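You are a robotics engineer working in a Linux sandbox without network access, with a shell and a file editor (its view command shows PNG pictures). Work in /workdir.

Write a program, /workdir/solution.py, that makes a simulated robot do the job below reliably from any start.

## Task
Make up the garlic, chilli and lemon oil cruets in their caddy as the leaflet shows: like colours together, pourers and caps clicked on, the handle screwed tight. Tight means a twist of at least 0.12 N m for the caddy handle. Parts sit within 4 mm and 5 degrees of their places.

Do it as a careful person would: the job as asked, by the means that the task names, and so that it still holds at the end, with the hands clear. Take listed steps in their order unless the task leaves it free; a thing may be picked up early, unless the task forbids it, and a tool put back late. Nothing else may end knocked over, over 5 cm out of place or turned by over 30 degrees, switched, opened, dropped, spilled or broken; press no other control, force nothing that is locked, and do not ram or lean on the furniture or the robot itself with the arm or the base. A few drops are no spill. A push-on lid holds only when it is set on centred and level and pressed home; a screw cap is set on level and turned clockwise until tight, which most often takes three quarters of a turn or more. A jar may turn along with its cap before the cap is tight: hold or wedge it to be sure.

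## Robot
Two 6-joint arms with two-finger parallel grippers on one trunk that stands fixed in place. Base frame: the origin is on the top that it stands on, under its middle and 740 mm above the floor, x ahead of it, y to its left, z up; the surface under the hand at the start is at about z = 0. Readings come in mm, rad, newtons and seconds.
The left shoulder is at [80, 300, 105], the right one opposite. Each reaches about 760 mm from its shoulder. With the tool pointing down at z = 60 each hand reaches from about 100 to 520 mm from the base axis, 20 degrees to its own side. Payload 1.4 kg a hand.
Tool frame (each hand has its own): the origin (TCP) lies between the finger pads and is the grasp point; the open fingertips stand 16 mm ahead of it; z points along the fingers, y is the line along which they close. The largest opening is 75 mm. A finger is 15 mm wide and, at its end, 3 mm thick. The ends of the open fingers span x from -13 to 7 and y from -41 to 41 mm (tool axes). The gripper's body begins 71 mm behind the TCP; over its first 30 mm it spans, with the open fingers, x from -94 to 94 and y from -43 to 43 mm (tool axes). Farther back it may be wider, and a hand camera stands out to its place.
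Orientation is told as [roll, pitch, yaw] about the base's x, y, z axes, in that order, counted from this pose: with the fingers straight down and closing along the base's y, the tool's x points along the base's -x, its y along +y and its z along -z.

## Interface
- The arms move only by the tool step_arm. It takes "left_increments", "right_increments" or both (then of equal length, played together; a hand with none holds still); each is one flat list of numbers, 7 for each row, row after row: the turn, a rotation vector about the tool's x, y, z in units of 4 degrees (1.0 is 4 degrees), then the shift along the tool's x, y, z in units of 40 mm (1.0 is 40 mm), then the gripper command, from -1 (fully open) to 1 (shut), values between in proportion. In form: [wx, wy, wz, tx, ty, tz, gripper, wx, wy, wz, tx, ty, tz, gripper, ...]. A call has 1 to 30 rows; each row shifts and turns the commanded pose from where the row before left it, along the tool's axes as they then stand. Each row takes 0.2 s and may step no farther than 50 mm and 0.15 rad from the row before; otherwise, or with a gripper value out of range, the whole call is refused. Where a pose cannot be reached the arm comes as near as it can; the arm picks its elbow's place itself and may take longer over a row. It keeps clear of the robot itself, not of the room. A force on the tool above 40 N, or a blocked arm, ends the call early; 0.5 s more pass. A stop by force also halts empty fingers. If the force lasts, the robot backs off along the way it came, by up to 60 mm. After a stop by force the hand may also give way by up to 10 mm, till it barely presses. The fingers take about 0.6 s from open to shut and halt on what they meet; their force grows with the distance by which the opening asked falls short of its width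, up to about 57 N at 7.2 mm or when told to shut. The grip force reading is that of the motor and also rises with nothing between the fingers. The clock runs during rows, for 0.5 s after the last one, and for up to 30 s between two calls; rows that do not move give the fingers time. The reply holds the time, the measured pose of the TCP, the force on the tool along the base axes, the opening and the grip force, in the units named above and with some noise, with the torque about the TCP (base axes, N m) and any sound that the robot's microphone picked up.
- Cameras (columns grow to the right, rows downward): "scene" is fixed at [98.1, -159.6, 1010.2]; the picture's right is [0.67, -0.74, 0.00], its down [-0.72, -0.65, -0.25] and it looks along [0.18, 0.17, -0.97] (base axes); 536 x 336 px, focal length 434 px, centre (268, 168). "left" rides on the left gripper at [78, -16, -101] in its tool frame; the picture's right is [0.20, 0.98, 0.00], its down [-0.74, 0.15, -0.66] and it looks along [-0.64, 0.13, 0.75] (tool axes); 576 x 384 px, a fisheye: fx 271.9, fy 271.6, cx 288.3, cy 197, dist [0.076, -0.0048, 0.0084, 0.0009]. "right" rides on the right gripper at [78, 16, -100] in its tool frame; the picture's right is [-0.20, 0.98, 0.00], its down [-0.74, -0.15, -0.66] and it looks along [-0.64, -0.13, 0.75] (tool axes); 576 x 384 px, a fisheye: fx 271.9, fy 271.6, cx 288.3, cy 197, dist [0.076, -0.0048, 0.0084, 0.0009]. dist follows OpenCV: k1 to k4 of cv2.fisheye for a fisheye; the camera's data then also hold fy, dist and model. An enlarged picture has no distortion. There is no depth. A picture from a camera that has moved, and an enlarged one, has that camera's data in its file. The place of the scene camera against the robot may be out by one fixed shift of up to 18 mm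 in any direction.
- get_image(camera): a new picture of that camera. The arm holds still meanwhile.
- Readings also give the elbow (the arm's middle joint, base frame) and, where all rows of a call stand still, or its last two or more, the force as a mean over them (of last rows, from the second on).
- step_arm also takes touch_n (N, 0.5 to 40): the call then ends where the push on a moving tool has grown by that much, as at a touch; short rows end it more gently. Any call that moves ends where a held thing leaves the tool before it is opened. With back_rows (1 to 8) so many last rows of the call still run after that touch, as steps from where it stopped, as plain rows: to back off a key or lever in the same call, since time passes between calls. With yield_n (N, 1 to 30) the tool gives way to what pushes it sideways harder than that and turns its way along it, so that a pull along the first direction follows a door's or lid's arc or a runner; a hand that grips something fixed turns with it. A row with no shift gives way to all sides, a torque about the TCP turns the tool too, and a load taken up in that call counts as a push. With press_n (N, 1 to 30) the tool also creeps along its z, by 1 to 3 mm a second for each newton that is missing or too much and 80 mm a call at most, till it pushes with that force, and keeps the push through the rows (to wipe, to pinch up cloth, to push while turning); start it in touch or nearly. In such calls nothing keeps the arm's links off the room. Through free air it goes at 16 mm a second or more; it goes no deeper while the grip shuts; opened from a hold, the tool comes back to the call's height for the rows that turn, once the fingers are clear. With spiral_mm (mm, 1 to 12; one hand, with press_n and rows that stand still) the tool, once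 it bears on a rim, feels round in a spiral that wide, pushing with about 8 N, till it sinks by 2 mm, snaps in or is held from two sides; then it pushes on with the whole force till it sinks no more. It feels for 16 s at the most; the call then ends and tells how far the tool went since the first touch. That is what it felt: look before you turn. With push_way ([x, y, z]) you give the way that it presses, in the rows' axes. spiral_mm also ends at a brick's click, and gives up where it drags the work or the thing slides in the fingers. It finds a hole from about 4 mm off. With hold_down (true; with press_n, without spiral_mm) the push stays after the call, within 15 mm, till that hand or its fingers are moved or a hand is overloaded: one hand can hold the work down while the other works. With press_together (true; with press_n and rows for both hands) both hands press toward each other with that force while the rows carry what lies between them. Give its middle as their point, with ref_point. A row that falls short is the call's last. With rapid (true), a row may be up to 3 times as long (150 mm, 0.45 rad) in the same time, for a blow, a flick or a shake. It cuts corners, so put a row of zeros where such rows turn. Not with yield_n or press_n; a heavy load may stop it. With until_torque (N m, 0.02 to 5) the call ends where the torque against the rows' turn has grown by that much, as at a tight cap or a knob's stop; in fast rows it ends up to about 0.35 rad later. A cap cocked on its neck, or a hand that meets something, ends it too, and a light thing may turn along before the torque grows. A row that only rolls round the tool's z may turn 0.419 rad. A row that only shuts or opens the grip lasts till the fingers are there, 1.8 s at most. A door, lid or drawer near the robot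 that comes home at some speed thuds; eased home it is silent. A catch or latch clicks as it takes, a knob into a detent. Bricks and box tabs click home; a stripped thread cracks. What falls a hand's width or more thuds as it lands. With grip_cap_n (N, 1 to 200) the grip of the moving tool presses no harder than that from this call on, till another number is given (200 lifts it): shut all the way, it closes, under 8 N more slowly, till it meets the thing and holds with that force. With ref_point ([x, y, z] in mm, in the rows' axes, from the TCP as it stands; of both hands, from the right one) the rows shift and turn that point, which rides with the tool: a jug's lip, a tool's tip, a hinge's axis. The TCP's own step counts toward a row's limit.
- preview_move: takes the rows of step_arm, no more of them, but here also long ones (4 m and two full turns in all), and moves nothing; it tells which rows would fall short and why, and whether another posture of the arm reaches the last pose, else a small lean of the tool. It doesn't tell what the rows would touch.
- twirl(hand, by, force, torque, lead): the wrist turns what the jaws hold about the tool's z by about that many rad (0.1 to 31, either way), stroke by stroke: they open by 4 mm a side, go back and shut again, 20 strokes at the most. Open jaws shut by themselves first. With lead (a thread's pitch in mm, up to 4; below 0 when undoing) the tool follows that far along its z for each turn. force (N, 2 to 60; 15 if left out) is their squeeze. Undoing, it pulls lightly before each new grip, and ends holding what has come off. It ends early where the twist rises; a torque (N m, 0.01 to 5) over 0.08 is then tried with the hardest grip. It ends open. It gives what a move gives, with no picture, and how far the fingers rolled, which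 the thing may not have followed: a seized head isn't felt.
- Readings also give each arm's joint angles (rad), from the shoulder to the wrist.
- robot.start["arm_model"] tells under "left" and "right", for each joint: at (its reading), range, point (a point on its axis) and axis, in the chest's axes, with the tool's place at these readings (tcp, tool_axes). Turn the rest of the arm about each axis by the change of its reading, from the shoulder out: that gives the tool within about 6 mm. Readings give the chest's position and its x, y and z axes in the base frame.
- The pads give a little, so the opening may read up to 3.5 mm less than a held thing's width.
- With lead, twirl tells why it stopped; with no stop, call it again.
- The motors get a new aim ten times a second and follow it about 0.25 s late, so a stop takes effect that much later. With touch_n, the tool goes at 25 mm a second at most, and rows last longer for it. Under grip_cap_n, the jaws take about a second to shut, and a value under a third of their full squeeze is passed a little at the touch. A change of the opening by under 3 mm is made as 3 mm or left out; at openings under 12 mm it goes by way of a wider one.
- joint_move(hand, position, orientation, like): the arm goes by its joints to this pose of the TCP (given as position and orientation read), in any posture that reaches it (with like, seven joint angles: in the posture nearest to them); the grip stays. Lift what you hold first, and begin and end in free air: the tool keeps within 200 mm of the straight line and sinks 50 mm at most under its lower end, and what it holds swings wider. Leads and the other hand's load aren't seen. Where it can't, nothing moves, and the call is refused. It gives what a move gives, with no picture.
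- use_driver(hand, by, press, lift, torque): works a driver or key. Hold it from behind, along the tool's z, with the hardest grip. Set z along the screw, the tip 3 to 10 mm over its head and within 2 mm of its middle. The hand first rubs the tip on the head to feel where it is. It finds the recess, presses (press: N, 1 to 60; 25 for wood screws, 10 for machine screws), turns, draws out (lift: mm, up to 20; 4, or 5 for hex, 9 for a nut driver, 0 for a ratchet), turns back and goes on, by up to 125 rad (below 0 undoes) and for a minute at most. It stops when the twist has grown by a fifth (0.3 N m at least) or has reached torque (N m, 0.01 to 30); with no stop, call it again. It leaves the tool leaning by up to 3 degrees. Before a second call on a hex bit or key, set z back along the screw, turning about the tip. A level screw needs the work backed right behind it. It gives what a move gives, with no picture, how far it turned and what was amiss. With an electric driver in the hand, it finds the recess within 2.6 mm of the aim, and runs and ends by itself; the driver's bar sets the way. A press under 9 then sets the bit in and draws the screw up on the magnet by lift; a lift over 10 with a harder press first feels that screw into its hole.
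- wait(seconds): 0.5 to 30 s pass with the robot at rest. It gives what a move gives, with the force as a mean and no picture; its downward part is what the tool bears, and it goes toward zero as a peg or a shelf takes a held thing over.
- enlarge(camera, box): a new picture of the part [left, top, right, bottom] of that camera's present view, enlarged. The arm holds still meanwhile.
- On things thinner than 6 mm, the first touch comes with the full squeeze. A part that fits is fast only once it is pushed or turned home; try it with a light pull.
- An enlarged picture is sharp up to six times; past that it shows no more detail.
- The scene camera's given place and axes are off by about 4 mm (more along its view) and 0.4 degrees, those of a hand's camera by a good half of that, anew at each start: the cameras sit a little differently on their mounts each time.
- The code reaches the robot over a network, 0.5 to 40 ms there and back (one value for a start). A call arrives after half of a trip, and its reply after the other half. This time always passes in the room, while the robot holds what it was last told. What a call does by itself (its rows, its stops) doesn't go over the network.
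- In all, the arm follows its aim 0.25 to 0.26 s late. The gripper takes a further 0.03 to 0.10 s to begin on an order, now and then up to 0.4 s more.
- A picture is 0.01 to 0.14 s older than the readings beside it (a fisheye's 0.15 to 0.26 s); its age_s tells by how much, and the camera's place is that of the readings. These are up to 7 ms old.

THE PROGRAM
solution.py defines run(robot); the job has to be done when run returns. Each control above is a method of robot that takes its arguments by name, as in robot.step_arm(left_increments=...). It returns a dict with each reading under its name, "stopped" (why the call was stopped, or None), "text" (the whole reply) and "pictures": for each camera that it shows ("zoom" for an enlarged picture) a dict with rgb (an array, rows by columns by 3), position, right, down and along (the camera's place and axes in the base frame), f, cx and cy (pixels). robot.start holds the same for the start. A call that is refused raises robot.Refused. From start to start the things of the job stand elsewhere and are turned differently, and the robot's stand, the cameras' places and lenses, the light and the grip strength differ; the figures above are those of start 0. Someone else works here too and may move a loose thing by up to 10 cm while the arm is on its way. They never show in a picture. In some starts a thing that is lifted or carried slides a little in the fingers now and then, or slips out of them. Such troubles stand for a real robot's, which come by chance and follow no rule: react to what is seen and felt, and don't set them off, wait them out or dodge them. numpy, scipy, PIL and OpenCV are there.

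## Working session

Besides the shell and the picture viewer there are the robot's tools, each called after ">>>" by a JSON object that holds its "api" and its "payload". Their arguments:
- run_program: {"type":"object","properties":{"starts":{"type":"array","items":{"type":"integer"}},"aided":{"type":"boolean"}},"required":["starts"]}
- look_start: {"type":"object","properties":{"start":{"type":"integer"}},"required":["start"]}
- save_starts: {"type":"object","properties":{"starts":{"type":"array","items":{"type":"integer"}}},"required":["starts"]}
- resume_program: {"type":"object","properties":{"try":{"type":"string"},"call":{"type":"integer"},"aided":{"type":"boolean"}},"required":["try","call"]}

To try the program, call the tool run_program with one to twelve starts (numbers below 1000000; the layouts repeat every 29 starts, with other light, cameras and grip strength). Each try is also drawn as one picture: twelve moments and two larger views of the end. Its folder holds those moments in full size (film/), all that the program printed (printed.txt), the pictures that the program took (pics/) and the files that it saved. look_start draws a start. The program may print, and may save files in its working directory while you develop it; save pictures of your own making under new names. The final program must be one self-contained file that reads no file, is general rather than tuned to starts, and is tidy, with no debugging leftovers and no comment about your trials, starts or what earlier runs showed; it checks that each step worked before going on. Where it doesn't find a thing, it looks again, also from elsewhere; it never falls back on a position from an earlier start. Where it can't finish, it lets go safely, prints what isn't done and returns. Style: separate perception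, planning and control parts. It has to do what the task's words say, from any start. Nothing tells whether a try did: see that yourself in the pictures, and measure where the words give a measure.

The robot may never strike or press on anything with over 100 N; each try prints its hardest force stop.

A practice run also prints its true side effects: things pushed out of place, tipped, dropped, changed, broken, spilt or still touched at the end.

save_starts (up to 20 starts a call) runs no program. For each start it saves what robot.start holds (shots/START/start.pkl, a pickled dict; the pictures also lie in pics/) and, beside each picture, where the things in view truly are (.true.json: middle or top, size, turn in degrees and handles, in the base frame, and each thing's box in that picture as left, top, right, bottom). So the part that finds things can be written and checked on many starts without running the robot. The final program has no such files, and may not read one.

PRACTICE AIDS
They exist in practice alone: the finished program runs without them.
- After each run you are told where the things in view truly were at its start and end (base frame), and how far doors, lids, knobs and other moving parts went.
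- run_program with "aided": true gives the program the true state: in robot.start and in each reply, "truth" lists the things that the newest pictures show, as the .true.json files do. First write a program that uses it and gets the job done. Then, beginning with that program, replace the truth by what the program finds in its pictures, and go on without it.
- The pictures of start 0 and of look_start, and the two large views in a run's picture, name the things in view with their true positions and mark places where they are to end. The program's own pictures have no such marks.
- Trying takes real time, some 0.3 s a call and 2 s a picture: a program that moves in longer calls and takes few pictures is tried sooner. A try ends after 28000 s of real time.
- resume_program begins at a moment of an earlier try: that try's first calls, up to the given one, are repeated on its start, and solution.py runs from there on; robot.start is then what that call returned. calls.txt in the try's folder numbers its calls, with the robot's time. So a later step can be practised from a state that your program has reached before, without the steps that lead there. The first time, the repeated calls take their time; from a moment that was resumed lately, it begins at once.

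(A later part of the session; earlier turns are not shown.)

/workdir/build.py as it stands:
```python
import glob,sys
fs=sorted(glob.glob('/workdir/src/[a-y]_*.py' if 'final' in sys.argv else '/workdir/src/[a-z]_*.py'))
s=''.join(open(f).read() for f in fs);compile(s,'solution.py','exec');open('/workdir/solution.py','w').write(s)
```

```bash
cd /workdir && cat src/b_see.py
```

```text
# ======================================================================
# Perception: pictures
# ======================================================================

WOOD_CHROMA = np.array([0.36, 0.59])


def sample(image, uv):
    """The image's values at these (column, row) places; uv has three axes."""
    uv = uv.astype(np.float32)
    values = cv2.remap(image, uv[..., 0], uv[..., 1], cv2.INTER_LINEAR,
                       borderMode=cv2.BORDER_REPLICATE)
    return values.reshape(*uv.shape[:2], -1)


def chroma(image):
    """Log red over green, log green over blue, and log brightness."""
    log = np.log(image + 6)
    return np.dstack([log[..., 0] - log[..., 1], log[..., 1] - log[..., 2], log[..., 1]])


def wood_colour(rgb):
    """The chroma of the table top, which fills most of the upper half of a hand's view."""
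    values = chroma(rgb[10:190, 20:-20].astype(np.float32)).reshape(-1, 3)
    near = np.linalg.norm(values[:, :2] - WOOD_CHROMA, axis=1) < 0.25
    return np.median(values[near], axis=0) if near.sum() > 2000 else np.r_[WOOD_CHROMA, 4.4]


class Picture:
    """One picture with its lens, and the maps of colour and edge direction drawn from it."""

    def __init__(self, data, wood):
        self.image = cv2.GaussianBlur(data["rgb"].astype(np.float32), (0, 0), 0.7)
        self.size = np.array(data["rgb"].shape[1::-1])
        self.focal = np.array([data["f"], data.get("fy", data["f"])])
        self.centre = np.array([data["cx"], data["cy"]]) - 0.5
        self.fisheye = np.array(data["dist"]) if data.get("model") == "fisheye" else None
        axes = np.array([data["right"], data["down"], data["along"]]).T
        self.given_pose = pose(data["position"], rot(cv2.Rodrigues(axes)[0]))
        self.wood = wood
        self._maps = {}

    def project(self, points):
        """Pixels of points given in the camera's frame."""
        xy, z = points[..., :2], points[..., 2:]
        if self.fisheye is None:
            return xy / np.maximum(z, 1e-3) * self.focal + self.centre
        radius = np.hypot(xy[..., :1], xy[..., 1:]) + 1e-9
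        angle = np.minimum(np.arctan2(radius, z), 1.5)
        bent = angle * np.polyval([*self.fisheye[::-1], 1], angle ** 2)
        return xy * (bent / radius) * self.focal + self.centre

    def pixel_rates(self, points):
        """How the pixel of each point moves with the point: n x 2 x 3."""
        steps = self.project(points[:, None] + 0.05 * np.eye(3)) - self.project(points)[:, None]
        return steps.transpose(0, 2, 1) / 0.05

    def holds(self, uv, margin=3):
        return np.all((uv > margin) & (uv < self.size - 1 - margin), axis=-1)

    def maps(self, blur):
        """Colour classes (plain, white, red, yellow) and edge direction at about this blur."""
        octave = max(0, round(2 * math.log2(blur / 0.7)))
        if octave not in self._maps:
            blur = 0.7 * 2 ** (octave / 2)
            values = chroma(cv2.GaussianBlur(self.image, (0, 0), 0.6 * blur))
            values -= (self.wood - np.r_[WOOD_CHROMA, 0]).astype(np.float32)
            a, b, light = cv2.split(values)
            tints = np.dstack([np.zeros_like(a),
                               ramp(np.hypot(a, b), 0.52, 0.32) * ramp(light, -0.7, 0.9),
                               ramp(a - 1.3 * b, 0.12, 0.35), ramp(b - 2 * a, 0.15, 0.45)])
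            values = cv2.GaussianBlur(values * np.float32([1, 0.7, 0.6]), (0, 0), 0.5 * blur)
            dx, dy = (cv2.Sobel(values, -1, *order) * (blur / 8) for order in ((1, 0), (0, 1)))
            xx, xy, yy = (cv2.GaussianBlur((p * q).sum(axis=2), (0, 0), 0.6 * blur)
                          for p, q in ((dx, dx), (dx, dy), (dy, dy)))
            ways = np.dstack([xx - yy, 2 * xy]) / (xx + yy + 0.025 ** 2)[..., None]
            self._maps[octave] = tints, ways
        return self._maps[octave]


# ======================================================================
# Perception: the outline that a thing should show
# ======================================================================

# Points on edges in a thing's frame, with the edge's direction, the way out of
# the thing (zero at a crease), the colour inside and the weight of each.
Outline = namedtuple("Outline", "points along outward tints trust")


def subset(outline, chosen):
    return Outline(*(field[chosen] for field in outline))


def joined(outlines):
    return Outline(*(np.concatenate(fields) for fields in zip(*outlines)))


def lathe_outline(lathe, eye, spacing):
    """The rims and sides of a lathe as seen from eye, hidden or not."""
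    eye = eye - lathe.at
    reach, bearing = math.hypot(*eye[:2]) + 1e-9, heading_of(eye)
    corners = lathe.profile
    runs = np.diff(corners, axis=0)
    normals = unit(runs[:, ::-1] * [1, -1])
    rows = [np.zeros((0, 9))]

    def add(angles, place, along, outward, tints):
        columns = np.broadcast_arrays(angles, *place, *along, *outward, tints)
        rows.append(np.column_stack(columns))

    for i in range(1, len(corners) - 1):
        radius, height = corners[i]
        count = max(12, int(2 * math.pi * radius / spacing))
        angles = np.arange(count) * 2 * math.pi / count
        before, after = (n[0] * (reach * np.cos(angles) - radius) + n[1] * (eye[2] - height) > 0
                         for n in normals[i - 1:i + 1])
        tints = np.where(before, lathe.tints[i - 1], lathe.tints[i])
        if runs[i - 1] @ normals[i] > 0:
            rim = before != after
            add(angles[rim], corners[i], (1, 0, 0), normals[i - 1] + normals[i], tints[rim])
        if i in lathe.creases:
            add(angles[before & after], corners[i], (1, 0, 0), (0, 0), tints[before & after])
    for corner, run, normal, tint in zip(corners, runs, normals, lathe.tints):
        if normal[0] < 0.2 or norm(run) < 2.5:
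            continue
        cos = (corner[0] - normal[1] * (eye[2] - corner[1]) / normal[0]) / reach
        if abs(cos) < 1:
            count = max(1, int(norm(run) / spacing))
            places = corner + (np.arange(count)[:, None] + 0.5) / count * run
            for angle in (-math.acos(cos), math.acos(cos)):
                add(angle, places.T, (0, *unit(run)), normal, tint)
    angle, radius, height, a_round, a_out, a_up, o_out, o_up, tints = np.vstack(rows).T
    out = np.column_stack([np.cos(angle + bearing), np.sin(angle + bearing), 0 * angle])

    def vectors(outward, upward):
        return out * outward[:, None] + UP * upward[:, None]

    return Outline(vectors(radius, height) + lathe.at,
                   vectors(a_out, a_up) + np.cross(UP, out) * a_round[:, None],
                   vectors(o_out, o_up), tints.astype(int), np.full(len(angle), lathe.trust))


def lathe_hides(lathe, eye, points, skin):
    """Which of the points lie behind the lathe by more than skin, seen from eye."""
    rays = points - eye
    far = np.linalg.norm(rays, axis=1)[:, None]
    (x, y, z), (dx, dy, dz) = eye - lathe.at, (rays / far).T[:, :, None]
    (r0, z0), (r1, z1) = lathe.profile[:-1].T, lathe.profile[1:].T
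    flat = z0 == z1
    slope = (r1 - r0) / np.where(flat, 1, z1 - z0)
    wide = r0 + slope * (z - z0)
    a = dx ** 2 + dy ** 2 - (slope * dz) ** 2 + 1e-12
    b = x * dx + y * dy - wide * slope * dz
    square = b ** 2 - a * (x ** 2 + y ** 2 - wide ** 2)
    t = (z0 - z) / (dz + 1e-12)
    across = np.hypot(x + t * dx, y + t * dy)
    hit = flat & (t > 0) & (t < far - skin) & ((across - r0) * (across - r1) < 0)
    for sign in (-1, 1):
        t = (sign * np.sqrt(np.abs(square)) - b) / a
        hit |= ((square > 0) & (t > 0) & (t < far - skin)
                & ((z + t * dz - z0) * (z + t * dz - z1) < 0))
    return hit.any(axis=1)


def block_hides(planes, eye, points, swell):
    """Which points lie behind a convex block, given by its faces and swollen by so much."""
    start = planes[:, :3] @ eye + planes[:, 3] - swell
    rate = (points - eye) @ planes[:, :3].T
    t = -start / (rate + 1e-12)
    enter = np.where(rate < 0, t, 0).max(axis=1)
    return enter < np.minimum(np.where(rate >= 0, t, 1).min(axis=1), 1)


FINGER_BLOCK = ConvexHull(np.vstack([
    FINGER_BACK, FINGER_FRONT,
    [(5.6, 0, 16), (5.6, 0, -60), (5.6, 27, -60), (-75, 0, -60), (-75, 20, -60)]])).equations
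PALM_BLOCK = ConvexHull(list(itertools.product((-90, 12), (-64, 64), (-59, -82)))).equations


def gripper_hides(opening, eye, points, swell=0.6):
    """Which points the gripper hides from its own camera; all in the tool's frame."""
    hidden = block_hides(PALM_BLOCK, eye, points, swell)
    for mirror in ([1, 1, 1], [1, -1, 1]):
        shift = np.array([0, opening / 2, 0])
        hidden |= block_hides(FINGER_BLOCK, eye * mirror - shift, points * mirror - shift, swell)
    return hidden


def rim_hides(eye, points):
    """Which points lie behind the tray's rim; all in the tray's frame."""
    shares = np.clip((TRAY_RIM - points[:, 2:]) / np.maximum(eye[2] - points[:, 2:], 1), 0, 1)
    within, crosses_within = (np.all(np.abs(each[:, :2]) < TRAY_HALF - 2, axis=1)
                              for each in (points, points + shares * (eye - points)))
    return within != crosses_within


def straight_outline(a, b, outward, spacing, trust=1.0):
    """The outline of a straight edge from a to b."""
    count = int(norm(b - a) / spacing) + 1
    return Outline(a + (np.arange(count)[:, None] + 0.5) / count * (b - a),
                   np.tile(unit(b - a), (count, 1)), np.tile(outward, (count, 1)),
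                   np.full(count, PLAIN), np.full(count, trust))


def finger_outline(opening):
    """The outline of both fingers in the tool's frame."""
    pieces = []
    for edge, outward in ((FINGER_BACK, (-1, -1, 1)), (FINGER_FRONT, (0, 1, 0))):
        for mirror in np.array([(1, 1, 1), (1, -1, 1)]):
            corners = (edge + [0, opening / 2, 0]) * mirror
            pieces += [straight_outline(a, b, outward * mirror, 1.5)
                       for a, b in zip(corners[:-1], corners[1:])]
    return joined(pieces)


def tray_outline():
    """The straight parts of the outer edge of the tray's rim."""
    pieces = []
    for outward in map(level, np.arange(4) * math.pi / 2):
        middle = outward * [*TRAY_HALF - 0.3, 0] + UP * (TRAY_RIM - 1.2)
        half = np.cross(UP, outward) * [*TRAY_HALF - 16, 0]
        pieces.append(straight_outline(middle - half, middle + half, outward, 4, 0.03))
    return joined(pieces)


def own_outline(kind, colour, eye, spacing, pieces=None):
    """The outline that a thing, or its first few pieces, shows to an eye in its frame."""
    if kind == "tray":
        return tray_outline()
    outline = joined([lathe_outline(lathe, eye, spacing) for lathe in SHAPES[kind][:pieces]])
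    outline.tints[outline.tints == OWN] = colour
    return subset(outline, ~thing_hides(kind, eye, outline.points, 1.5))


def coloured_faces(kind):
    """Points spread over the coloured faces of a thing, with their normals and shares of area."""
    lathe, rows = SHAPES[kind][0], []
    for corner, run, tint in zip(lathe.profile, np.diff(lathe.profile, axis=0), lathe.tints):
        for share, angle in itertools.product((0.3, 0.7), np.arange(0, 360, 15) * DEG):
            (radius, height), (out, up) = corner + share * run, unit(run[::-1] * [1, -1])
            rows.append((*radius * level(angle) + UP * height, *out * level(angle) + UP * up,
                         (tint == OWN) * radius * norm(run)))
    rows = np.array(rows)
    return rows[:, :3], rows[:, 3:6], rows[:, 6] / rows[:, 6].sum()


def thing_hides(kind, eye, points, skin):
    hidden = np.zeros(len(points), bool)
    for lathe in SHAPES[kind]:
        if lathe.opaque:
            hidden |= lathe_hides(lathe, eye, points, skin)
    return hidden


# ======================================================================
# Perception: matching an outline to a picture
# ======================================================================

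# A thing's pose in the camera's frame, what the picture tells about a twist of
# that pose (information matrix and vector), how well its edges and colours
# matched, and the square of how many sigmas it lies from where it was expected.
Fit = namedtuple("Fit", "pose information pull matched tinted surprise")
INDEPENDENT_EDGES = 24


def edge_pixels(picture, seen_pose, outline):
    """Pixels of an outline, its outward normals there, and the pixels' rates of motion."""
    points = apply(seen_pose, outline.points)
    rates = picture.pixel_rates(points) @ seen_pose[:3, :3]
    along, outward = (np.einsum("nij,nj->ni", rates, v) for v in (outline.along, outline.outward))
    normals = unit(along[:, ::-1] * [1, -1])
    normals[(normals * outward).sum(axis=1) < 0] *= -1
    return picture.project(points), normals, rates


def pixels_per_mm(picture, seen_pose, outline):
    middle = apply(seen_pose, outline.points.mean(axis=0))
    return norm(picture.pixel_rates(middle[None])) / math.sqrt(2)


def shift_scores(picture, seen_pose, outline, shifts, step):
    """How well the outline's edges and colours match after each shift (camera frame)."""
    scale = pixels_per_mm(picture, seen_pose, outline)
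    tints, ways = picture.maps(max(1.0, 0.55 * step * scale))
    _, normals, _ = edge_pixels(picture, seen_pose, outline)
    uv = picture.project(apply(seen_pose, outline.points) + shifts[:, None])
    weights = outline.trust * picture.holds(uv)
    doubled = np.column_stack([normals[:, 0] ** 2 - normals[:, 1] ** 2, 2 * normals.prod(axis=1)])
    edges = ((sample(ways, uv) * doubled).sum(axis=2) * weights).sum(axis=1) / outline.trust.sum()
    tinted = np.flatnonzero(outline.tints)
    if len(tinted) < 4:
        return edges
    inset = normals[tinted] * max(1.5, 1.7 * scale) * outline.outward[tinted].any(axis=1)[:, None]
    inside, outside = (sample(tints, uv[:, tinted] + way)[:, np.arange(len(tinted)),
                                                          outline.tints[tinted]]
                       for way in (-inset, 2 * inset))
    colour = ((inside - 0.4 * outside) * weights[:, tinted]).mean(axis=1)
    return 0.6 * edges + 0.5 * colour


def edge_candidates(picture, uv, normals, outline, reach, inset):
    """Edges along each normal: their distances, their merits, and the colour inside them."""
    offsets = np.arange(-reach - inset, reach + inset + 0.1, 0.5)
    places = uv[:, None] + offsets[:, None] * normals[:, None]
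    beside = (normals[:, ::-1] * [1, -1])[:, None]
    values = sum(sample(picture.image, places + k * beside) for k in (-1.2, 0, 1.2)) / 3
    tint = sample(picture.maps(0.7)[0], places)[np.arange(len(uv)), :, outline.tints]
    pad = int(2 * inset)
    slope = np.linalg.norm(values[:, 2:] - values[:, :-2], axis=2)
    low, mid, high = (slope[:, pad - 1 + k:len(offsets) - pad - 1 + k] for k in (-1, 0, 1))
    distances = offsets[pad:-pad] + 0.25 * np.clip(
        (low - high) / (low - 2 * mid + high - 1e-9), -2, 2)
    merits = ((mid >= low) & (mid > high)) * mid ** 2 / (mid ** 2 + 7.0 ** 2)
    inside, outside = tint[:, :-2 * pad], tint[:, 2 * pad:]
    vivid = ((outline.tints > WHITE) & outline.outward.any(axis=1))[:, None]
    merits *= np.where(vivid, (0.15 + 0.85 * inside) * (1 - 0.6 * outside), 1)
    return distances, merits, inside


def fit_outline(picture, seen_pose, outline, spread, start, slack_mm):
    """Draws an outline onto the picture's edges.

    spread is the covariance of a twist of seen_pose. The search begins at the
    pose start and looks slack_mm to either side of each edge. A seventh unknown
    takes up a swelling or shrinking of the whole outline by blur or glare.
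    """
    scale = pixels_per_mm(picture, start, outline)
    fine = max(0.55, 0.22 * scale)
    prior = np.zeros((7, 7))
    prior[:6, :6] = np.linalg.inv(spread + np.diag([1e-4] * 3 + [1e-8] * 3))
    prior[6, 6] = 1 / (0.25 ** 2 + (0.05 * scale) ** 2)
    worth = outline.trust * min(1, INDEPENDENT_EDGES / outline.trust.sum()) / fine ** 2
    state = np.r_[twist_of(inverse(seen_pose) @ start), 0.0]
    for stage in (1.0, 0.6, 0.3):
        reach = math.ceil(max(3 * fine, stage * slack_mm * scale))
        uv, normals, rates = edge_pixels(picture, seen_pose @ motion(state[:6]), outline)
        distances, merits, inside = edge_candidates(
            picture, uv, normals, outline, reach, max(2, round(0.8 * scale)))
        push = np.einsum("ni,nij->nj", normals, rates)
        jacobian = np.column_stack([push, np.cross(outline.points, push),
                                    outline.outward.any(axis=1)])
        origin, rows = np.r_[state[:6], 0.0], np.arange(len(uv))
        for width in np.geomspace(max(0.6 * reach, fine), max(0.25 * reach, fine), 6):
            misses = distances - (jacobian @ (state - origin))[:, None]
            weights = merits / (1 + (misses / width) ** 2) ** 2
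            best = weights.argmax(axis=1)
            weights = weights[rows, best] * worth
            information = jacobian.T @ (jacobian * weights[:, None])
            pull = jacobian.T @ (weights * distances[rows, best]) + information @ origin
            state = np.linalg.solve(information + prior, pull)
    near = np.exp(-0.5 * (misses[rows, best] / (1.3 * fine)) ** 2)
    matched = np.average(near * ramp(merits[rows, best], 0.03, 0.3), weights=outline.trust)
    tinted = [inside[rows, best][outline.tints == colour].mean() / (0.5 if colour == WHITE else 1)
              for colour in COLOURS if (outline.tints == colour).sum() >= 6]
    swell = information[:6, 6] / (information[6, 6] + prior[6, 6])
    return Fit(seen_pose @ motion(state[:6]),
               information[:6, :6] - np.outer(swell, information[6, :6]),
               pull[:6] - swell * pull[6], matched, min(tinted, default=1.0),
               state[:6] @ prior[:6, :6] @ state[:6])


def likely_starts(picture, seen_pose, outline, spread):
    """The shifts of seen_pose, within its spread, that match best.

    Also tells how coarse they are and how widely they were sought, in mm.
    """
    middle = outline.points.mean(axis=0)
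    carry = seen_pose[:3, :3] @ adjoint(pose(-middle))[:3]
    variances, axes = np.linalg.eigh(carry @ spread @ carry.T)
    sigmas = np.sqrt(np.maximum(variances, 1e-6))
    scale = pixels_per_mm(picture, seen_pose, outline)
    rates = picture.pixel_rates(apply(seen_pose, outline.points[::4])) @ axes
    seen_sigmas = sigmas * np.sqrt((rates ** 2).sum(axis=1).mean(axis=0)) / scale
    if seen_sigmas.max() < 0.6:
        return [seen_pose], 1.8, seen_sigmas.max()
    step = max(0.8, 1 / scale)
    while np.prod(2 * np.round(3 * seen_sigmas / step) + 1) > 2500:
        step *= 1.2
    counts = np.round(3 * seen_sigmas / step).astype(int)
    cells = np.array(list(itertools.product(*(np.arange(-n, n + 1) for n in counts))))
    grid = cells * step / seen_sigmas
    shifts = (grid * sigmas) @ axes.T
    sparse = subset(outline, slice(None, None, 1 + len(outline.points) // 150))
    scores = shift_scores(picture, seen_pose, sparse, shifts, step) - 0.01 * (grid ** 2).sum(axis=1)
    starts, least = [], scores.max() - 0.2
    while len(starts) < 4 and scores.max() > least:
        best = scores.argmax()
        starts.append(shifted(seen_pose, shifts[best]))
        scores[np.linalg.norm(cells - cells[best], axis=1) * step < 2 + 2 * step] = -math.inf
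    return starts, 1.5 + step, seen_sigmas.max()
```

```bash
cd /workdir && cat src/c_belief.py && cat exp_drop.py && cat t42.py
```

```text
# ======================================================================
# Perception: what is believed about the arms and the parts
# ======================================================================

class Frame:
    """An uncertain pose in the frame of its parent, or of the base if it has none."""

    size = 6

    def __init__(self, parent=None, local=None):
        self.parent, self.local = parent, np.eye(4) if local is None else local
        self.span = None

    @property
    def pose(self):
        return self.local if self.parent is None else self.parent.pose @ self.local

    @property
    def root(self):
        return self if self.parent is None else self.parent.root

    def own_rates(self):
        return adjoint(self.pose)

    def correct(self, errors):
        self.local = self.local @ motion(errors)


class Tool(Frame):
    """Where a tool truly is.

    Each joint is off its reading by an offset, a share of its angle, a sag under
    the arm's weight, and a drift that changes as the arm moves. The postures in
    which the arm has been found to get no farther are barred.
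    """

    size = 24
    SIGMAS = DEG * np.array([2, 2, 2, 2, 2, 2,
                             0.7, 0.7, 0.7, 0.7, 0.7, 0.7,
                             0, 0.25, 0.9, 0.9, 0.9, 0.9,
                             0.15, 0.2, 0.25, 0.3, 0.3, 0.3])
    DRIFT_ANGLE = 1.0
    REST = np.array([0, 0.2, 1.5, 1.2, math.pi / 2, 0])

    def __init__(self, start, side):
        super().__init__()
        self.side, self.kinematics = side, Kinematics(start, side)
        self.errors, self.suspect, self.barred = np.zeros(self.size), [], []
        self.opening = start[side + "_width"]
        self.set_reading(read_pose(start, side))
        self.lens = Picture(start["pictures"][side], None)
        self.camera = Frame(self, inverse(self.reading) @ self.lens.given_pose)

    def error_terms(self, q):
        return np.hstack([np.eye(6), np.diag(q - self.REST),
                          np.diag(self.kinematics.weight_torques(q)), np.eye(6)])

    def set_reading(self, reading):
        self.reading, self.read_joints = reading, self.kinematics.solve(reading)
        self.terms = self.error_terms(self.read_joints)
        self.correct(0)

    def correct(self, errors):
        self.errors = self.errors + errors
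        self.joints = self.read_joints + self.terms @ self.errors
        self.local = self.kinematics.chain(self.joints)[0]

    def own_rates(self):
        return self.kinematics.joint_twists(self.joints) @ self.terms

    @staticmethod
    def gap_to(joints, postures):
        """About how far, in mm, a posture stays from the neighbourhood of each of these."""
        return min((np.abs(joints - each) @ JOINT_LEVERS - 80 for each in postures),
                   default=math.inf)

    def note_failure(self):
        """A posture in which a pick has failed is suspect at first, and barred the next time."""
        again = self.gap_to(self.joints, self.suspect) < 0
        (self.barred if again else self.suspect).append(self.joints)

    def joints_to_read(self, joints, rounds=3):
        """What the joints read when they truly stand at these angles."""
        read = joints - (self.joints - self.read_joints)
        for _ in range(rounds):
            read = joints - self.error_terms(read) @ self.errors
        return read

    def pose_to_read(self, tool):
        """What the tool reads when it truly has this pose."""
        joints = self.kinematics.solve(tool)
        return None if joints is None else self.kinematics.chain(self.joints_to_read(joints))[0]


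class Part(Frame):
    """A thing on the table.

    It is known from its first sight on, found while it is not lost, and disturbed
    once it has been lost. It is fast once it has clicked or caught its thread. While
    it is held, grip is its width between the fingers; rested counts how often it has
    been put down on the table. It waits if the others of its kind are to go first.
    """

    def __init__(self, kind, colour=PLAIN):
        super().__init__()
        self.kind, self.colour = kind, colour
        self.name = f"{COLOURS.get(colour, '')} {kind}".strip()
        self.known = self.found = self.disturbed = self.fast = self.seated = self.waits = False
        self.grip, self.rested = None, 0

    @property
    def middle(self):
        return apply(self.pose, UP * height_of(self.kind) / 2)

    @property
    def top(self):
        """The height that it reaches to, or would on a tray if it is not found."""
        if not self.found:
            return TRAY_FLOOR + height_of(self.kind)
        return self.middle[2] + height_of(self.kind) / 2

    @property
    def located(self):
        """Whether it is found, and so is all that it sits on."""
        return self.found and getattr(self.parent, "located", True)

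    @property
    def held(self):
        return isinstance(self.parent, Tool)

    @property
    def upright(self):
        return lean_of(self.pose) < 25 * DEG


class Belief:
    """A Kalman filter over the errors of both arms, their cameras and all parts."""

    MOUNT_SIGMAS = np.array([2, 2, 3, 0.25 * DEG, 0.25 * DEG, 0.25 * DEG])

    def __init__(self, start):
        self.tools = {side: Tool(start, side) for side in SIDES}
        self.parts = {(kind, colour): Part(kind, colour) for colour in COLOURS
                      for kind in ("cruet", "infuser", "pourer", "cap", "infuser stand")}
        self.parts.update({(kind, PLAIN): Part(kind)
                           for kind in ("caddy", "handle", "handle stand", "tray")})
        self.caddy, self.tray = self.part("caddy"), self.part("tray")
        self.cruet_tray = None
        self.frames = [*self.tools.values(), *(tool.camera for tool in self.tools.values()),
                       *self.parts.values()]
        self.size = 0
        for frame in self.frames:
            frame.span = slice(self.size, self.size + frame.size)
            self.size += frame.size
        self.covariance = np.zeros((self.size, self.size))
        for tool in self.tools.values():
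            self.covariance[tool.span, tool.span] = np.diag(tool.SIGMAS ** 2)
            self.covariance[tool.camera.span, tool.camera.span] = np.diag(self.MOUNT_SIGMAS ** 2)

    def part(self, kind, colour=PLAIN):
        return self.parts.get((kind, colour)) or self.parts.get((kind, PLAIN))

    def found_parts(self):
        return [part for part in self.parts.values() if part.located]

    def held_by(self, tool):
        return next((part for part in self.parts.values() if part.parent is tool), None)

    def seat_of(self, part):
        """What a part belongs on, and the pose it belongs in, in that thing's frame."""
        handling = HANDLING[part.kind]
        place = ring_place(part.colour) if part.kind == "cruet" else UP * handling.seat
        return self.part(handling.support, part.colour), pose(place)

    def seat_pose(self, part):
        support, local = self.seat_of(part)
        return support.pose @ local

    def floor_heights(self, points):
        """The height of the top that a loose thing would rest on at each point."""
        heights = np.zeros(len(points))
        if self.tray.known:
            local = apply(inverse(self.tray.pose), points)
            heights[np.all(np.abs(local[:, :2]) < TRAY_HALF, axis=1)] = TRAY_FLOOR
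            heights[np.hypot(*(points - self.cruet_tray)[:, :2].T) < 125] = TRAY_FLOOR
        return heights

    def rates(self, frame):
        """The twist (base frame) that each error of the belief gives a frame."""
        if frame is None:
            return np.zeros((6, self.size))
        rates = self.rates(frame.parent)
        rates[:, frame.span] += frame.own_rates()
        return rates

    def relation(self, frame, to):
        """A frame's pose in another, and the twist (own frame) that each error gives it there."""
        local = frame.pose if to is None else inverse(to.pose) @ frame.pose
        return local, adjoint(inverse(frame.pose)) @ (self.rates(frame) - self.rates(to))

    def spread(self, rates):
        return rates @ self.covariance @ rates.T

    def doubt_of(self, rates, point, axes=3):
        """The widest sigma, along the first so many axes, of a point that moves at these rates."""
        return math.sqrt(np.linalg.eigvalsh(self.spread(adjoint(pose(-point))[:axes] @ rates)).max())

    def doubt_of_reach(self, tool, joints, part):
        """How far the lasting errors of an arm may put its tool off a part, in a posture."""
        rates = -self.rates(part)
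        terms = tool.error_terms(joints)
        terms[:, -6:] = 0
        rates[:, tool.span] += tool.kinematics.joint_twists(joints) @ terms
        return self.doubt_of(rates, tool.kinematics.chain(joints)[0][:3, 3])

    def doubt_of_fit(self, part):
        """How far, sideways, a part's foot may be from where it is believed over its seat."""
        rates = self.rates(part) - self.rates(self.seat_of(part)[0])
        return self.doubt_of(rates, part.pose[:3, 3], 2)

    def learn(self, rates, information, pull):
        """Takes in a measurement of the twist that these rates give."""
        shared = self.covariance @ rates.T
        gain = shared @ np.linalg.inv(np.eye(len(pull)) + information @ rates @ shared)
        self.covariance -= gain @ information @ shared.T
        self.covariance = (self.covariance + self.covariance.T) / 2
        errors = gain @ pull
        for frame in self.frames:
            frame.correct(errors[frame.span])

    def take_reading(self, side, reading):
        tool = self.tools[side]
        before = tool.read_joints
        tool.set_reading(reading)
        self.let_drift(tool, np.abs(tool.read_joints - before).sum())

    def let_drift(self, tool, angle):
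        """The arm's drift changes as it does over so much motion of its joints."""
        keep = math.exp(-angle / tool.DRIFT_ANGLE)
        drift = slice(tool.span.stop - 6, tool.span.stop)
        self.covariance[drift] *= keep
        self.covariance[:, drift] *= keep
        self.covariance[drift, drift] += np.diag(tool.SIGMAS[-6:] ** 2) * (1 - keep ** 2)
        tool.correct(np.r_[np.zeros(18), (keep - 1) * tool.errors[-6:]])

    def doubt_arm(self, tool):
        """Allows that the arm's errors have been misjudged."""
        self.covariance[tool.span, tool.span] += np.diag((0.15 * tool.SIGMAS) ** 2)

    def put(self, part, parent, local):
        """Forgets where a part was, and takes it to be just here."""
        part.parent, part.local = parent, local
        self.covariance[part.span] = 0
        self.covariance[:, part.span] = 0

    def loosen(self, frame, shift, turn, about=None):
        """Adds doubt (mm, degrees) along the axes of the pose about, or else its own."""
        carry = np.eye(6) if about is None else adjoint(inverse(frame.pose) @ about)
        sigmas = np.r_[np.ones(3) * shift, np.ones(3) * turn * DEG]
        self.covariance[frame.span, frame.span] += carry @ np.diag(sigmas ** 2) @ carry.T

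    def attach(self, part, parent):
        """From now on the part moves with this parent."""
        local, rates = self.relation(part, parent)
        change = np.eye(self.size)
        change[part.span] = rates
        self.covariance = change @ self.covariance @ change.T
        part.parent, part.local = parent, local

    def require(self, part, to, wanted, shift, turn, axes=None):
        """Takes in that the part has the wanted pose in the frame to, give or take so much."""
        local, rates = self.relation(part, to)
        carry = np.eye(6) if axes is None else adjoint(inverse(axes) @ local)
        sigmas = np.r_[np.ones(3) * shift, np.ones(3) * turn * DEG]
        information = carry.T @ np.diag(sigmas ** -2.0) @ carry
        self.learn(rates, information, information @ twist_of(inverse(local) @ wanted))

    def grasp(self, part, tool):
        """The fingers have closed on the part: it lies midway between them and goes with them."""
        self.attach(part, tool)
        axis = part.local[:3, 2]
        nearest = part.local[:3, 3] + axis * (axis @ (UP * 8 - part.local[:3, 3]))
        squared = rot_vector(rot_onto(axis, unit(axis * [1, 0, 1])))
        if abs(axis[1]) > 0.7:
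            nearest = apply(part.local, UP * height_of(part.kind) / 2)
            squared = rot_vector(rot_onto(axis, unit(axis * [0, 1, 0])))
        wanted = shifted(turned(part.local, squared, nearest), nearest * [0, -1, 0])
        turn = max(2, norm(squared) / DEG)
        self.loosen(part, (0.3, 3, 0.3), (turn, 0.7, turn), tool.pose @ pose(UP * 8))
        self.require(part, tool, wanted, (1e3, 0.25, 1e3), (0.7, 1e3, 0.7), pose(nearest))
        self.let_drift(tool, 0.3)

    def resting_pose(self, part):
        """The pose in which a part would rest on the top under it."""
        under = (part.pose[:3, 3] if part.upright else part.middle) * [1, 1, 0]
        under[2] = self.floor_heights(under[None])[0]
        if part.upright:
            return pose(under)
        return lying_pose(part.kind, under, heading_of(part.pose[:3, 2]))

    def let_go(self, part):
        """The part has been left on the table, where it settles."""
        part.rested += 1
        self.put(part, None, self.resting_pose(part))
        self.loosen(part, (3, 3, 0.5), (0.2, 0.2, 0 if part.upright else 8), pose(part.middle))

    def rest_on_floor(self, part):
        """Takes in that a loose part rests on the top under it, if it nearly does."""
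        local, resting = part.pose, self.resting_pose(part)
        if (abs(lowest_of(part.kind, local) - lowest_of(part.kind, resting)) < 4
                and abs(lean_of(local) - lean_of(resting)) < 10 * DEG
                and not 100 < norm((part.middle - self.cruet_tray)[:2]) < CRUET_TRAY_RADIUS):
            squared = rot_vector(rot_onto(local[:3, 2], resting[:3, 2]))
            wanted = set_on(part.kind, turned(local, squared, part.middle),
                            lowest_of(part.kind, resting))
            self.require(part, None, wanted, (1e3, 1e3, 0.5), (1, 1, 1e3), pose(part.middle))

    def place_trays(self):
        """Places the trays and the stands by the parts that stand on them."""
        for part in self.parts.values():
            if part.kind.endswith("stand"):
                self.put(part, self.part(part.kind.split()[0], part.colour), pose())
                self.attach(part, None)
                part.known = part.found = True
        self.cruet_tray = np.mean([part.middle * [1, 1, 0] for part in self.parts.values()
                                   if part.kind in ("cruet", "handle")], axis=0)
        row = np.array([self.part("infuser", colour).middle for colour in COLOURS])
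        pourers = np.mean([self.part("pourer", colour).middle for colour in COLOURS], axis=0)
        back = np.cross(np.linalg.svd(row - row.mean(axis=0))[2][0], UP)
        heading = heading_of(back * (back @ (row.mean(axis=0) - pourers)))
        middle = row.mean(axis=0) * [1, 1, 0] - STAND_ROW * level(heading)
        anchor = self.part("infuser", RED)
        self.put(self.tray, anchor, inverse(anchor.pose) @ pose(middle, rot(UP * heading)))
        self.attach(self.tray, None)
        self.loosen(self.tray, (1.5, 1.5, 0), (0, 0, 0.7))
        self.tray.known = self.tray.found = True
# practice harness: lets parts fall on the way, to exercise the recovery
_DROPPED = set(); _carry = Job.carry
def _drop_carry(job, part):
    if part.name in _DROPPED or not any(k in part.name for k in CFG.get('drops', [])): return _carry(job, part)
    _DROPPED.add(part.name); arm = job.use(part.parent.side)
    rng = np.random.default_rng(int(abs(part.middle[0]) * 1000) + CFG.get('seed', 0))
    goal = job.room(arm.side).joints(job.placing(arm, part).way[-1])[0]
    route = job.room(arm.side).path(goal, arm.tool.opening); got = []
    arm.trace = lambda readings, **k: got.extend(readings) or 'x'
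    with suppress(Setback): arm.follow(route)
    del arm.trace
    n = max(2, int(len(got) * rng.uniform(*CFG.get('share', [0.15, 0.85])))); asked = arm.asked
    poses = [arm.tool.reading, *got[:n]]; flat = []
    for i, (a, b) in enumerate(zip(poses[:-1], poses[1:])):
        t = twist_of(inverse(a) @ b); o = min(75, part.grip + 20) if i >= n - 2 else asked
        flat += [round(float(v), 5) for v in (*t[3:] / (4 * DEG), *t[:3] / 40, 1 - 2 * o / 75)]
    for i in range(0, len(flat), 210): arm.take(arm.robot.step_arm(**{arm.side + '_increments': flat[i:i + 210]}))
    L('DROP', part.name, 'from', part.pose[:3, 3].round(), 'lean %.0f' % (lean_of(part.pose) / DEG))
    arm.set_opening(asked)
    raise Setback('test drop of the ' + part.name)
Job.carry = _drop_carry
from dev import *
data=pickle.load(open('/tmp/caps.pkl','rb')); starts={}
def view_of(d):
    run=d['run']
    if run not in starts: starts[run]=next(stream(f'runs/{run}/rec.pkl'))[2]
    s=d['snap']; B=Belief(starts[run]); tool=B.tools[s['side']]
    tool.set_reading(s['tool']); tool.camera.local=inverse(tool.pose)@s['camera']; tool.opening=s['opening']; B.covariance*=1e-3
    o=B.tools[other_side(s['side'])]; o.set_reading(o.kinematics.chain(parking_joints(o.kinematics))[0])
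    for p in B.parts.values():
        if p.name in s['parts']: B.put(p,None,s['parts'][p.name]); p.found=p.known=True
    return View(B,tool,Picture(d['pic'],s['wood'])),next(p for p in B.parts.values() if p.name==d['name'])
def meas(v,part,sp):
    eye=inverse(sp)[:3,3]; z=22 if eye[2]>11 else 0; cos=abs(unit(eye-UP*z)[2])
    rr=np.arange(0,4.9,0.6); an=np.arange(24)*15*DEG
    pts=np.array([[r*level(a)+UP*z for a in an] for r in rr]); seen=apply(sp,pts.reshape(-1,3))
    uv=v.picture.project(seen).reshape(len(rr),24,2)
    b=np.log(sample(cv2.GaussianBlur(v.picture.image,(0,0),2),uv)[...,:2].mean(axis=2)+6)
    return z,cos,v.in_sight(seen,part).mean(),np.median(np.ptp(b[5:],axis=0)),np.median(np.ptp(b,axis=0)),np.percentile(np.ptp(b,axis=0),30),np.percentile(np.ptp(b[4:],axis=0),30)
if __name__=='__main__':
  out=[]
  for d in data:
    v,part=view_of(d); r=[]
    for g in(part.pose,end_for_end('cap',part.pose)):
        s=v.try_out(part,g,SETTLED)
        r.append(s and (s.likeness,s.identifies,*meas(v,part,s.fit.pose)))
    out.append((d['run'],d['n'],d['name'],lean_of(part.pose)/DEG,r))
  pickle.dump(out,open('/tmp/caps2.pkl','wb'))
```

```bash
cd /workdir && rm -f exp.py && echo '{}' > cfg.json && python3 build.py final && wc solution.py && grep -c "open(" solution.py; cp -r src src_bak11
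```

```text
  2978  16680 139505 solution.py
3
```

>>> {"api": "run_program", "payload": {"starts": [281]}}

```text
start 281: the program ran to its end; ended at 1170 s after 710 calls; force stops 0; side effects: none; picture: runs/038_start281/film.png
truly, at the start (base frame, mm): cruet caddy middle [241.0, 164.0, 15.0], turned 173.0 degrees; garlic oil cruet middle [261.0, 341.0, 62.0], turned -91.0 degrees; garlic infuser middle [389.0, -190.0, 54.0], turned -88.0 degrees; chilli oil cruet middle [373.0, 339.0, 62.0], turned -91.0 degrees; chilli infuser middle [384.0, -40.0, 54.0], turned -88.0 degrees; lemon oil cruet middle [284.0, 438.0, 62.0], turned -91.0 degrees; lemon infuser middle [386.0, -115.0, 54.0], turned -88.0 degrees; white pourer middle [308.0, -117.0, 33.0], turned -88.0 degrees; white spout cap middle [240.0, -49.0, 15.0], turned -88.0 degrees; red pourer middle [311.0, -195.0, 33.0], turned -88.0 degrees; red spout cap middle [242.0, -119.0, 15.0], turned -88.0 degrees; yellow pourer middle [306.0, -39.0, 33.0], turned -88.0 degrees; yellow spout cap middle [237.0, -157.0, 12.0], turned -83.0 degrees; caddy handle middle [389.0, 437.0, 114.0], turned -91.0 degrees; cruet tray middle [324.0, 388.0, 13.0], turned -91.0 degrees; pourer tray middle [316.0, -117.0, 13.0], turned -88.0 degrees
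truly, at the end (base frame, mm): cruet caddy middle [240.0, 163.0, 15.0], turned 172.0 degrees; garlic oil cruet middle [233.0, 112.0, 72.0], turned -158.0 degrees; garlic infuser middle [233.0, 111.0, 94.0], turned -36.0 degrees; chilli oil cruet middle [289.0, 183.0, 72.0], turned -113.0 degrees; chilli infuser middle [290.0, 183.0, 94.0], turned -66.0 degrees; lemon oil cruet middle [200.0, 196.0, 72.0], turned -129.0 degrees; lemon infuser middle [200.0, 196.0, 94.0], turned -51.0 degrees; white pourer middle [233.0, 112.0, 147.0], turned -81.0 degrees; white spout cap middle [233.0, 112.0, 171.0], turned -80.0 degrees; red pourer middle [289.0, 183.0, 147.0], turned -51.0 degrees; red spout cap middle [289.0, 183.0, 171.0], turned -50.0 degrees; yellow pourer middle [200.0, 196.0, 147.0], turned -67.0 degrees; yellow spout cap middle [200.0, 196.0, 171.0], turned 119.0 degrees; caddy handle middle [240.0, 163.0, 124.0], turned -103.0 degrees; cruet tray middle [323.0, 388.0, 13.0], turned -91.0 degrees; dishcloth middle [114.0, -603.0, 13.0], its own corners [[255.0, -570.0, 1.0], [194.0, -715.0, 1.0], [-2.0, -598.0, 1.0], [50.0, -442.0, 1.0]], 41% lying open
Trying again: the white cap lies otherwise than it seemed
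Trying again: the yellow cap lies otherwise than it seemed
```

```bash
cd /workdir && for r in 16 17 18 19; do echo "== $r"; ls runs/037_start$r/state_* | tr '\n' ' ' | sed 's/runs.037_start...state_//g'; echo; grep -E "DROP|PRINT" runs/037_start$r/log.txt | cut -c1-150; done; cat exp_only.py
```

```text
== 16
15.pkl 31.pkl 33.pkl 
DROP white cruet from [206. 181.  53.] lean 1
PRINT #33 Trying again: test drop of the white cruet
PRINT #33 Trying again: the white cruet slipped out of the fingers
PRINT #84 Stopped, since not found: white cruet. Not done: white cruet, red cruet, yellow cruet, white infuser, red infuser, yellow infuser, white pou
PRINT #87 calls 87 pics 31 cpu 339 MB 660
== 17
103.pkl 29.pkl 38.pkl 40.pkl 
DROP white cruet from [358. 206.  55.] lean 1
PRINT #40 Trying again: test drop of the white cruet
PRINT #40 Trying again: the white cruet slipped out of the fingers
PRINT #103 Trying again: the white cruet is not where it was
PRINT #156 Stopped, since not found: white cruet. Not done: white cruet, red cruet, yellow cruet, white infuser, red infuser, yellow infuser, white po
PRINT #159 calls 159 pics 61 cpu 625 MB 734
== 18
110.pkl 128.pkl 13.pkl 141.pkl 143.pkl 158.pkl 167.pkl 178.pkl 194.pkl 214.pkl 216.pkl 233.pkl 261.pkl 271.pkl 273.pkl 34.pkl 36.pkl 58.pkl 80.pkl 93.pkl 95.pkl 
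DROP white cruet from [302. 181.  49.] lean 0
PRINT #36 Trying again: test drop of the white cruet
PRINT #36 Trying again: the white cruet slipped out of the fingers
DROP red cruet from [411. 250.  57.] lean 0
PRINT #95 Trying again: test drop of the red cruet
PRINT #95 Trying again: the red cruet slipped out of the fingers
DROP yellow cruet from [238. 153.  69.] lean 0
PRINT #143 Trying again: test drop of the yellow cruet
PRINT #143 Trying again: the yellow cruet slipped out of the fingers
DROP white infuser from [ 399. -280.   96.] lean 0
PRINT #216 Trying again: test drop of the white infuser
PRINT #216 Trying again: the white infuser slipped out of the fingers
DROP red infuser from [ 388. -112.  153.] lean 1
PRINT #273 Trying again: test drop of the red infuser
PRINT #273 Trying again: the red infuser slipped out of the fingers
PRINT #328 Stopped, since not found: red infuser. Not done: red infuser, yellow infuser, white pourer, red pourer, yellow pourer, white cap, red cap, 
PRINT #331 calls 331 pics 99 cpu 332 MB 565
== 19
18.pkl 28.pkl 30.pkl 46.pkl 69.pkl 84.pkl 86.pkl 
DROP white cruet from [276. 322.  69.] lean 0
PRINT #30 Trying again: test drop of the white cruet
PRINT #30 Trying again: the white cruet slipped out of the fingers
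DROP red cruet from [407. 209.  62.] lean 1
PRINT #86 Trying again: test drop of the red cruet
PRINT #86 Trying again: the red cruet slipped out of the fingers
PRINT #134 Stopped, since not found: red cruet. Not done: red cruet, yellow cruet, white infuser, red infuser, yellow infuser, white pourer, red poure
PRINT #137 calls 137 pics 46 cpu 264 MB 541
_mu = Job.make_up
def _only(job, kind):
    if kind not in CFG.get('kinds', Job.ORDER): raise Unfinished('test ends')
    _mu(job, kind)
Job.make_up = _only
```

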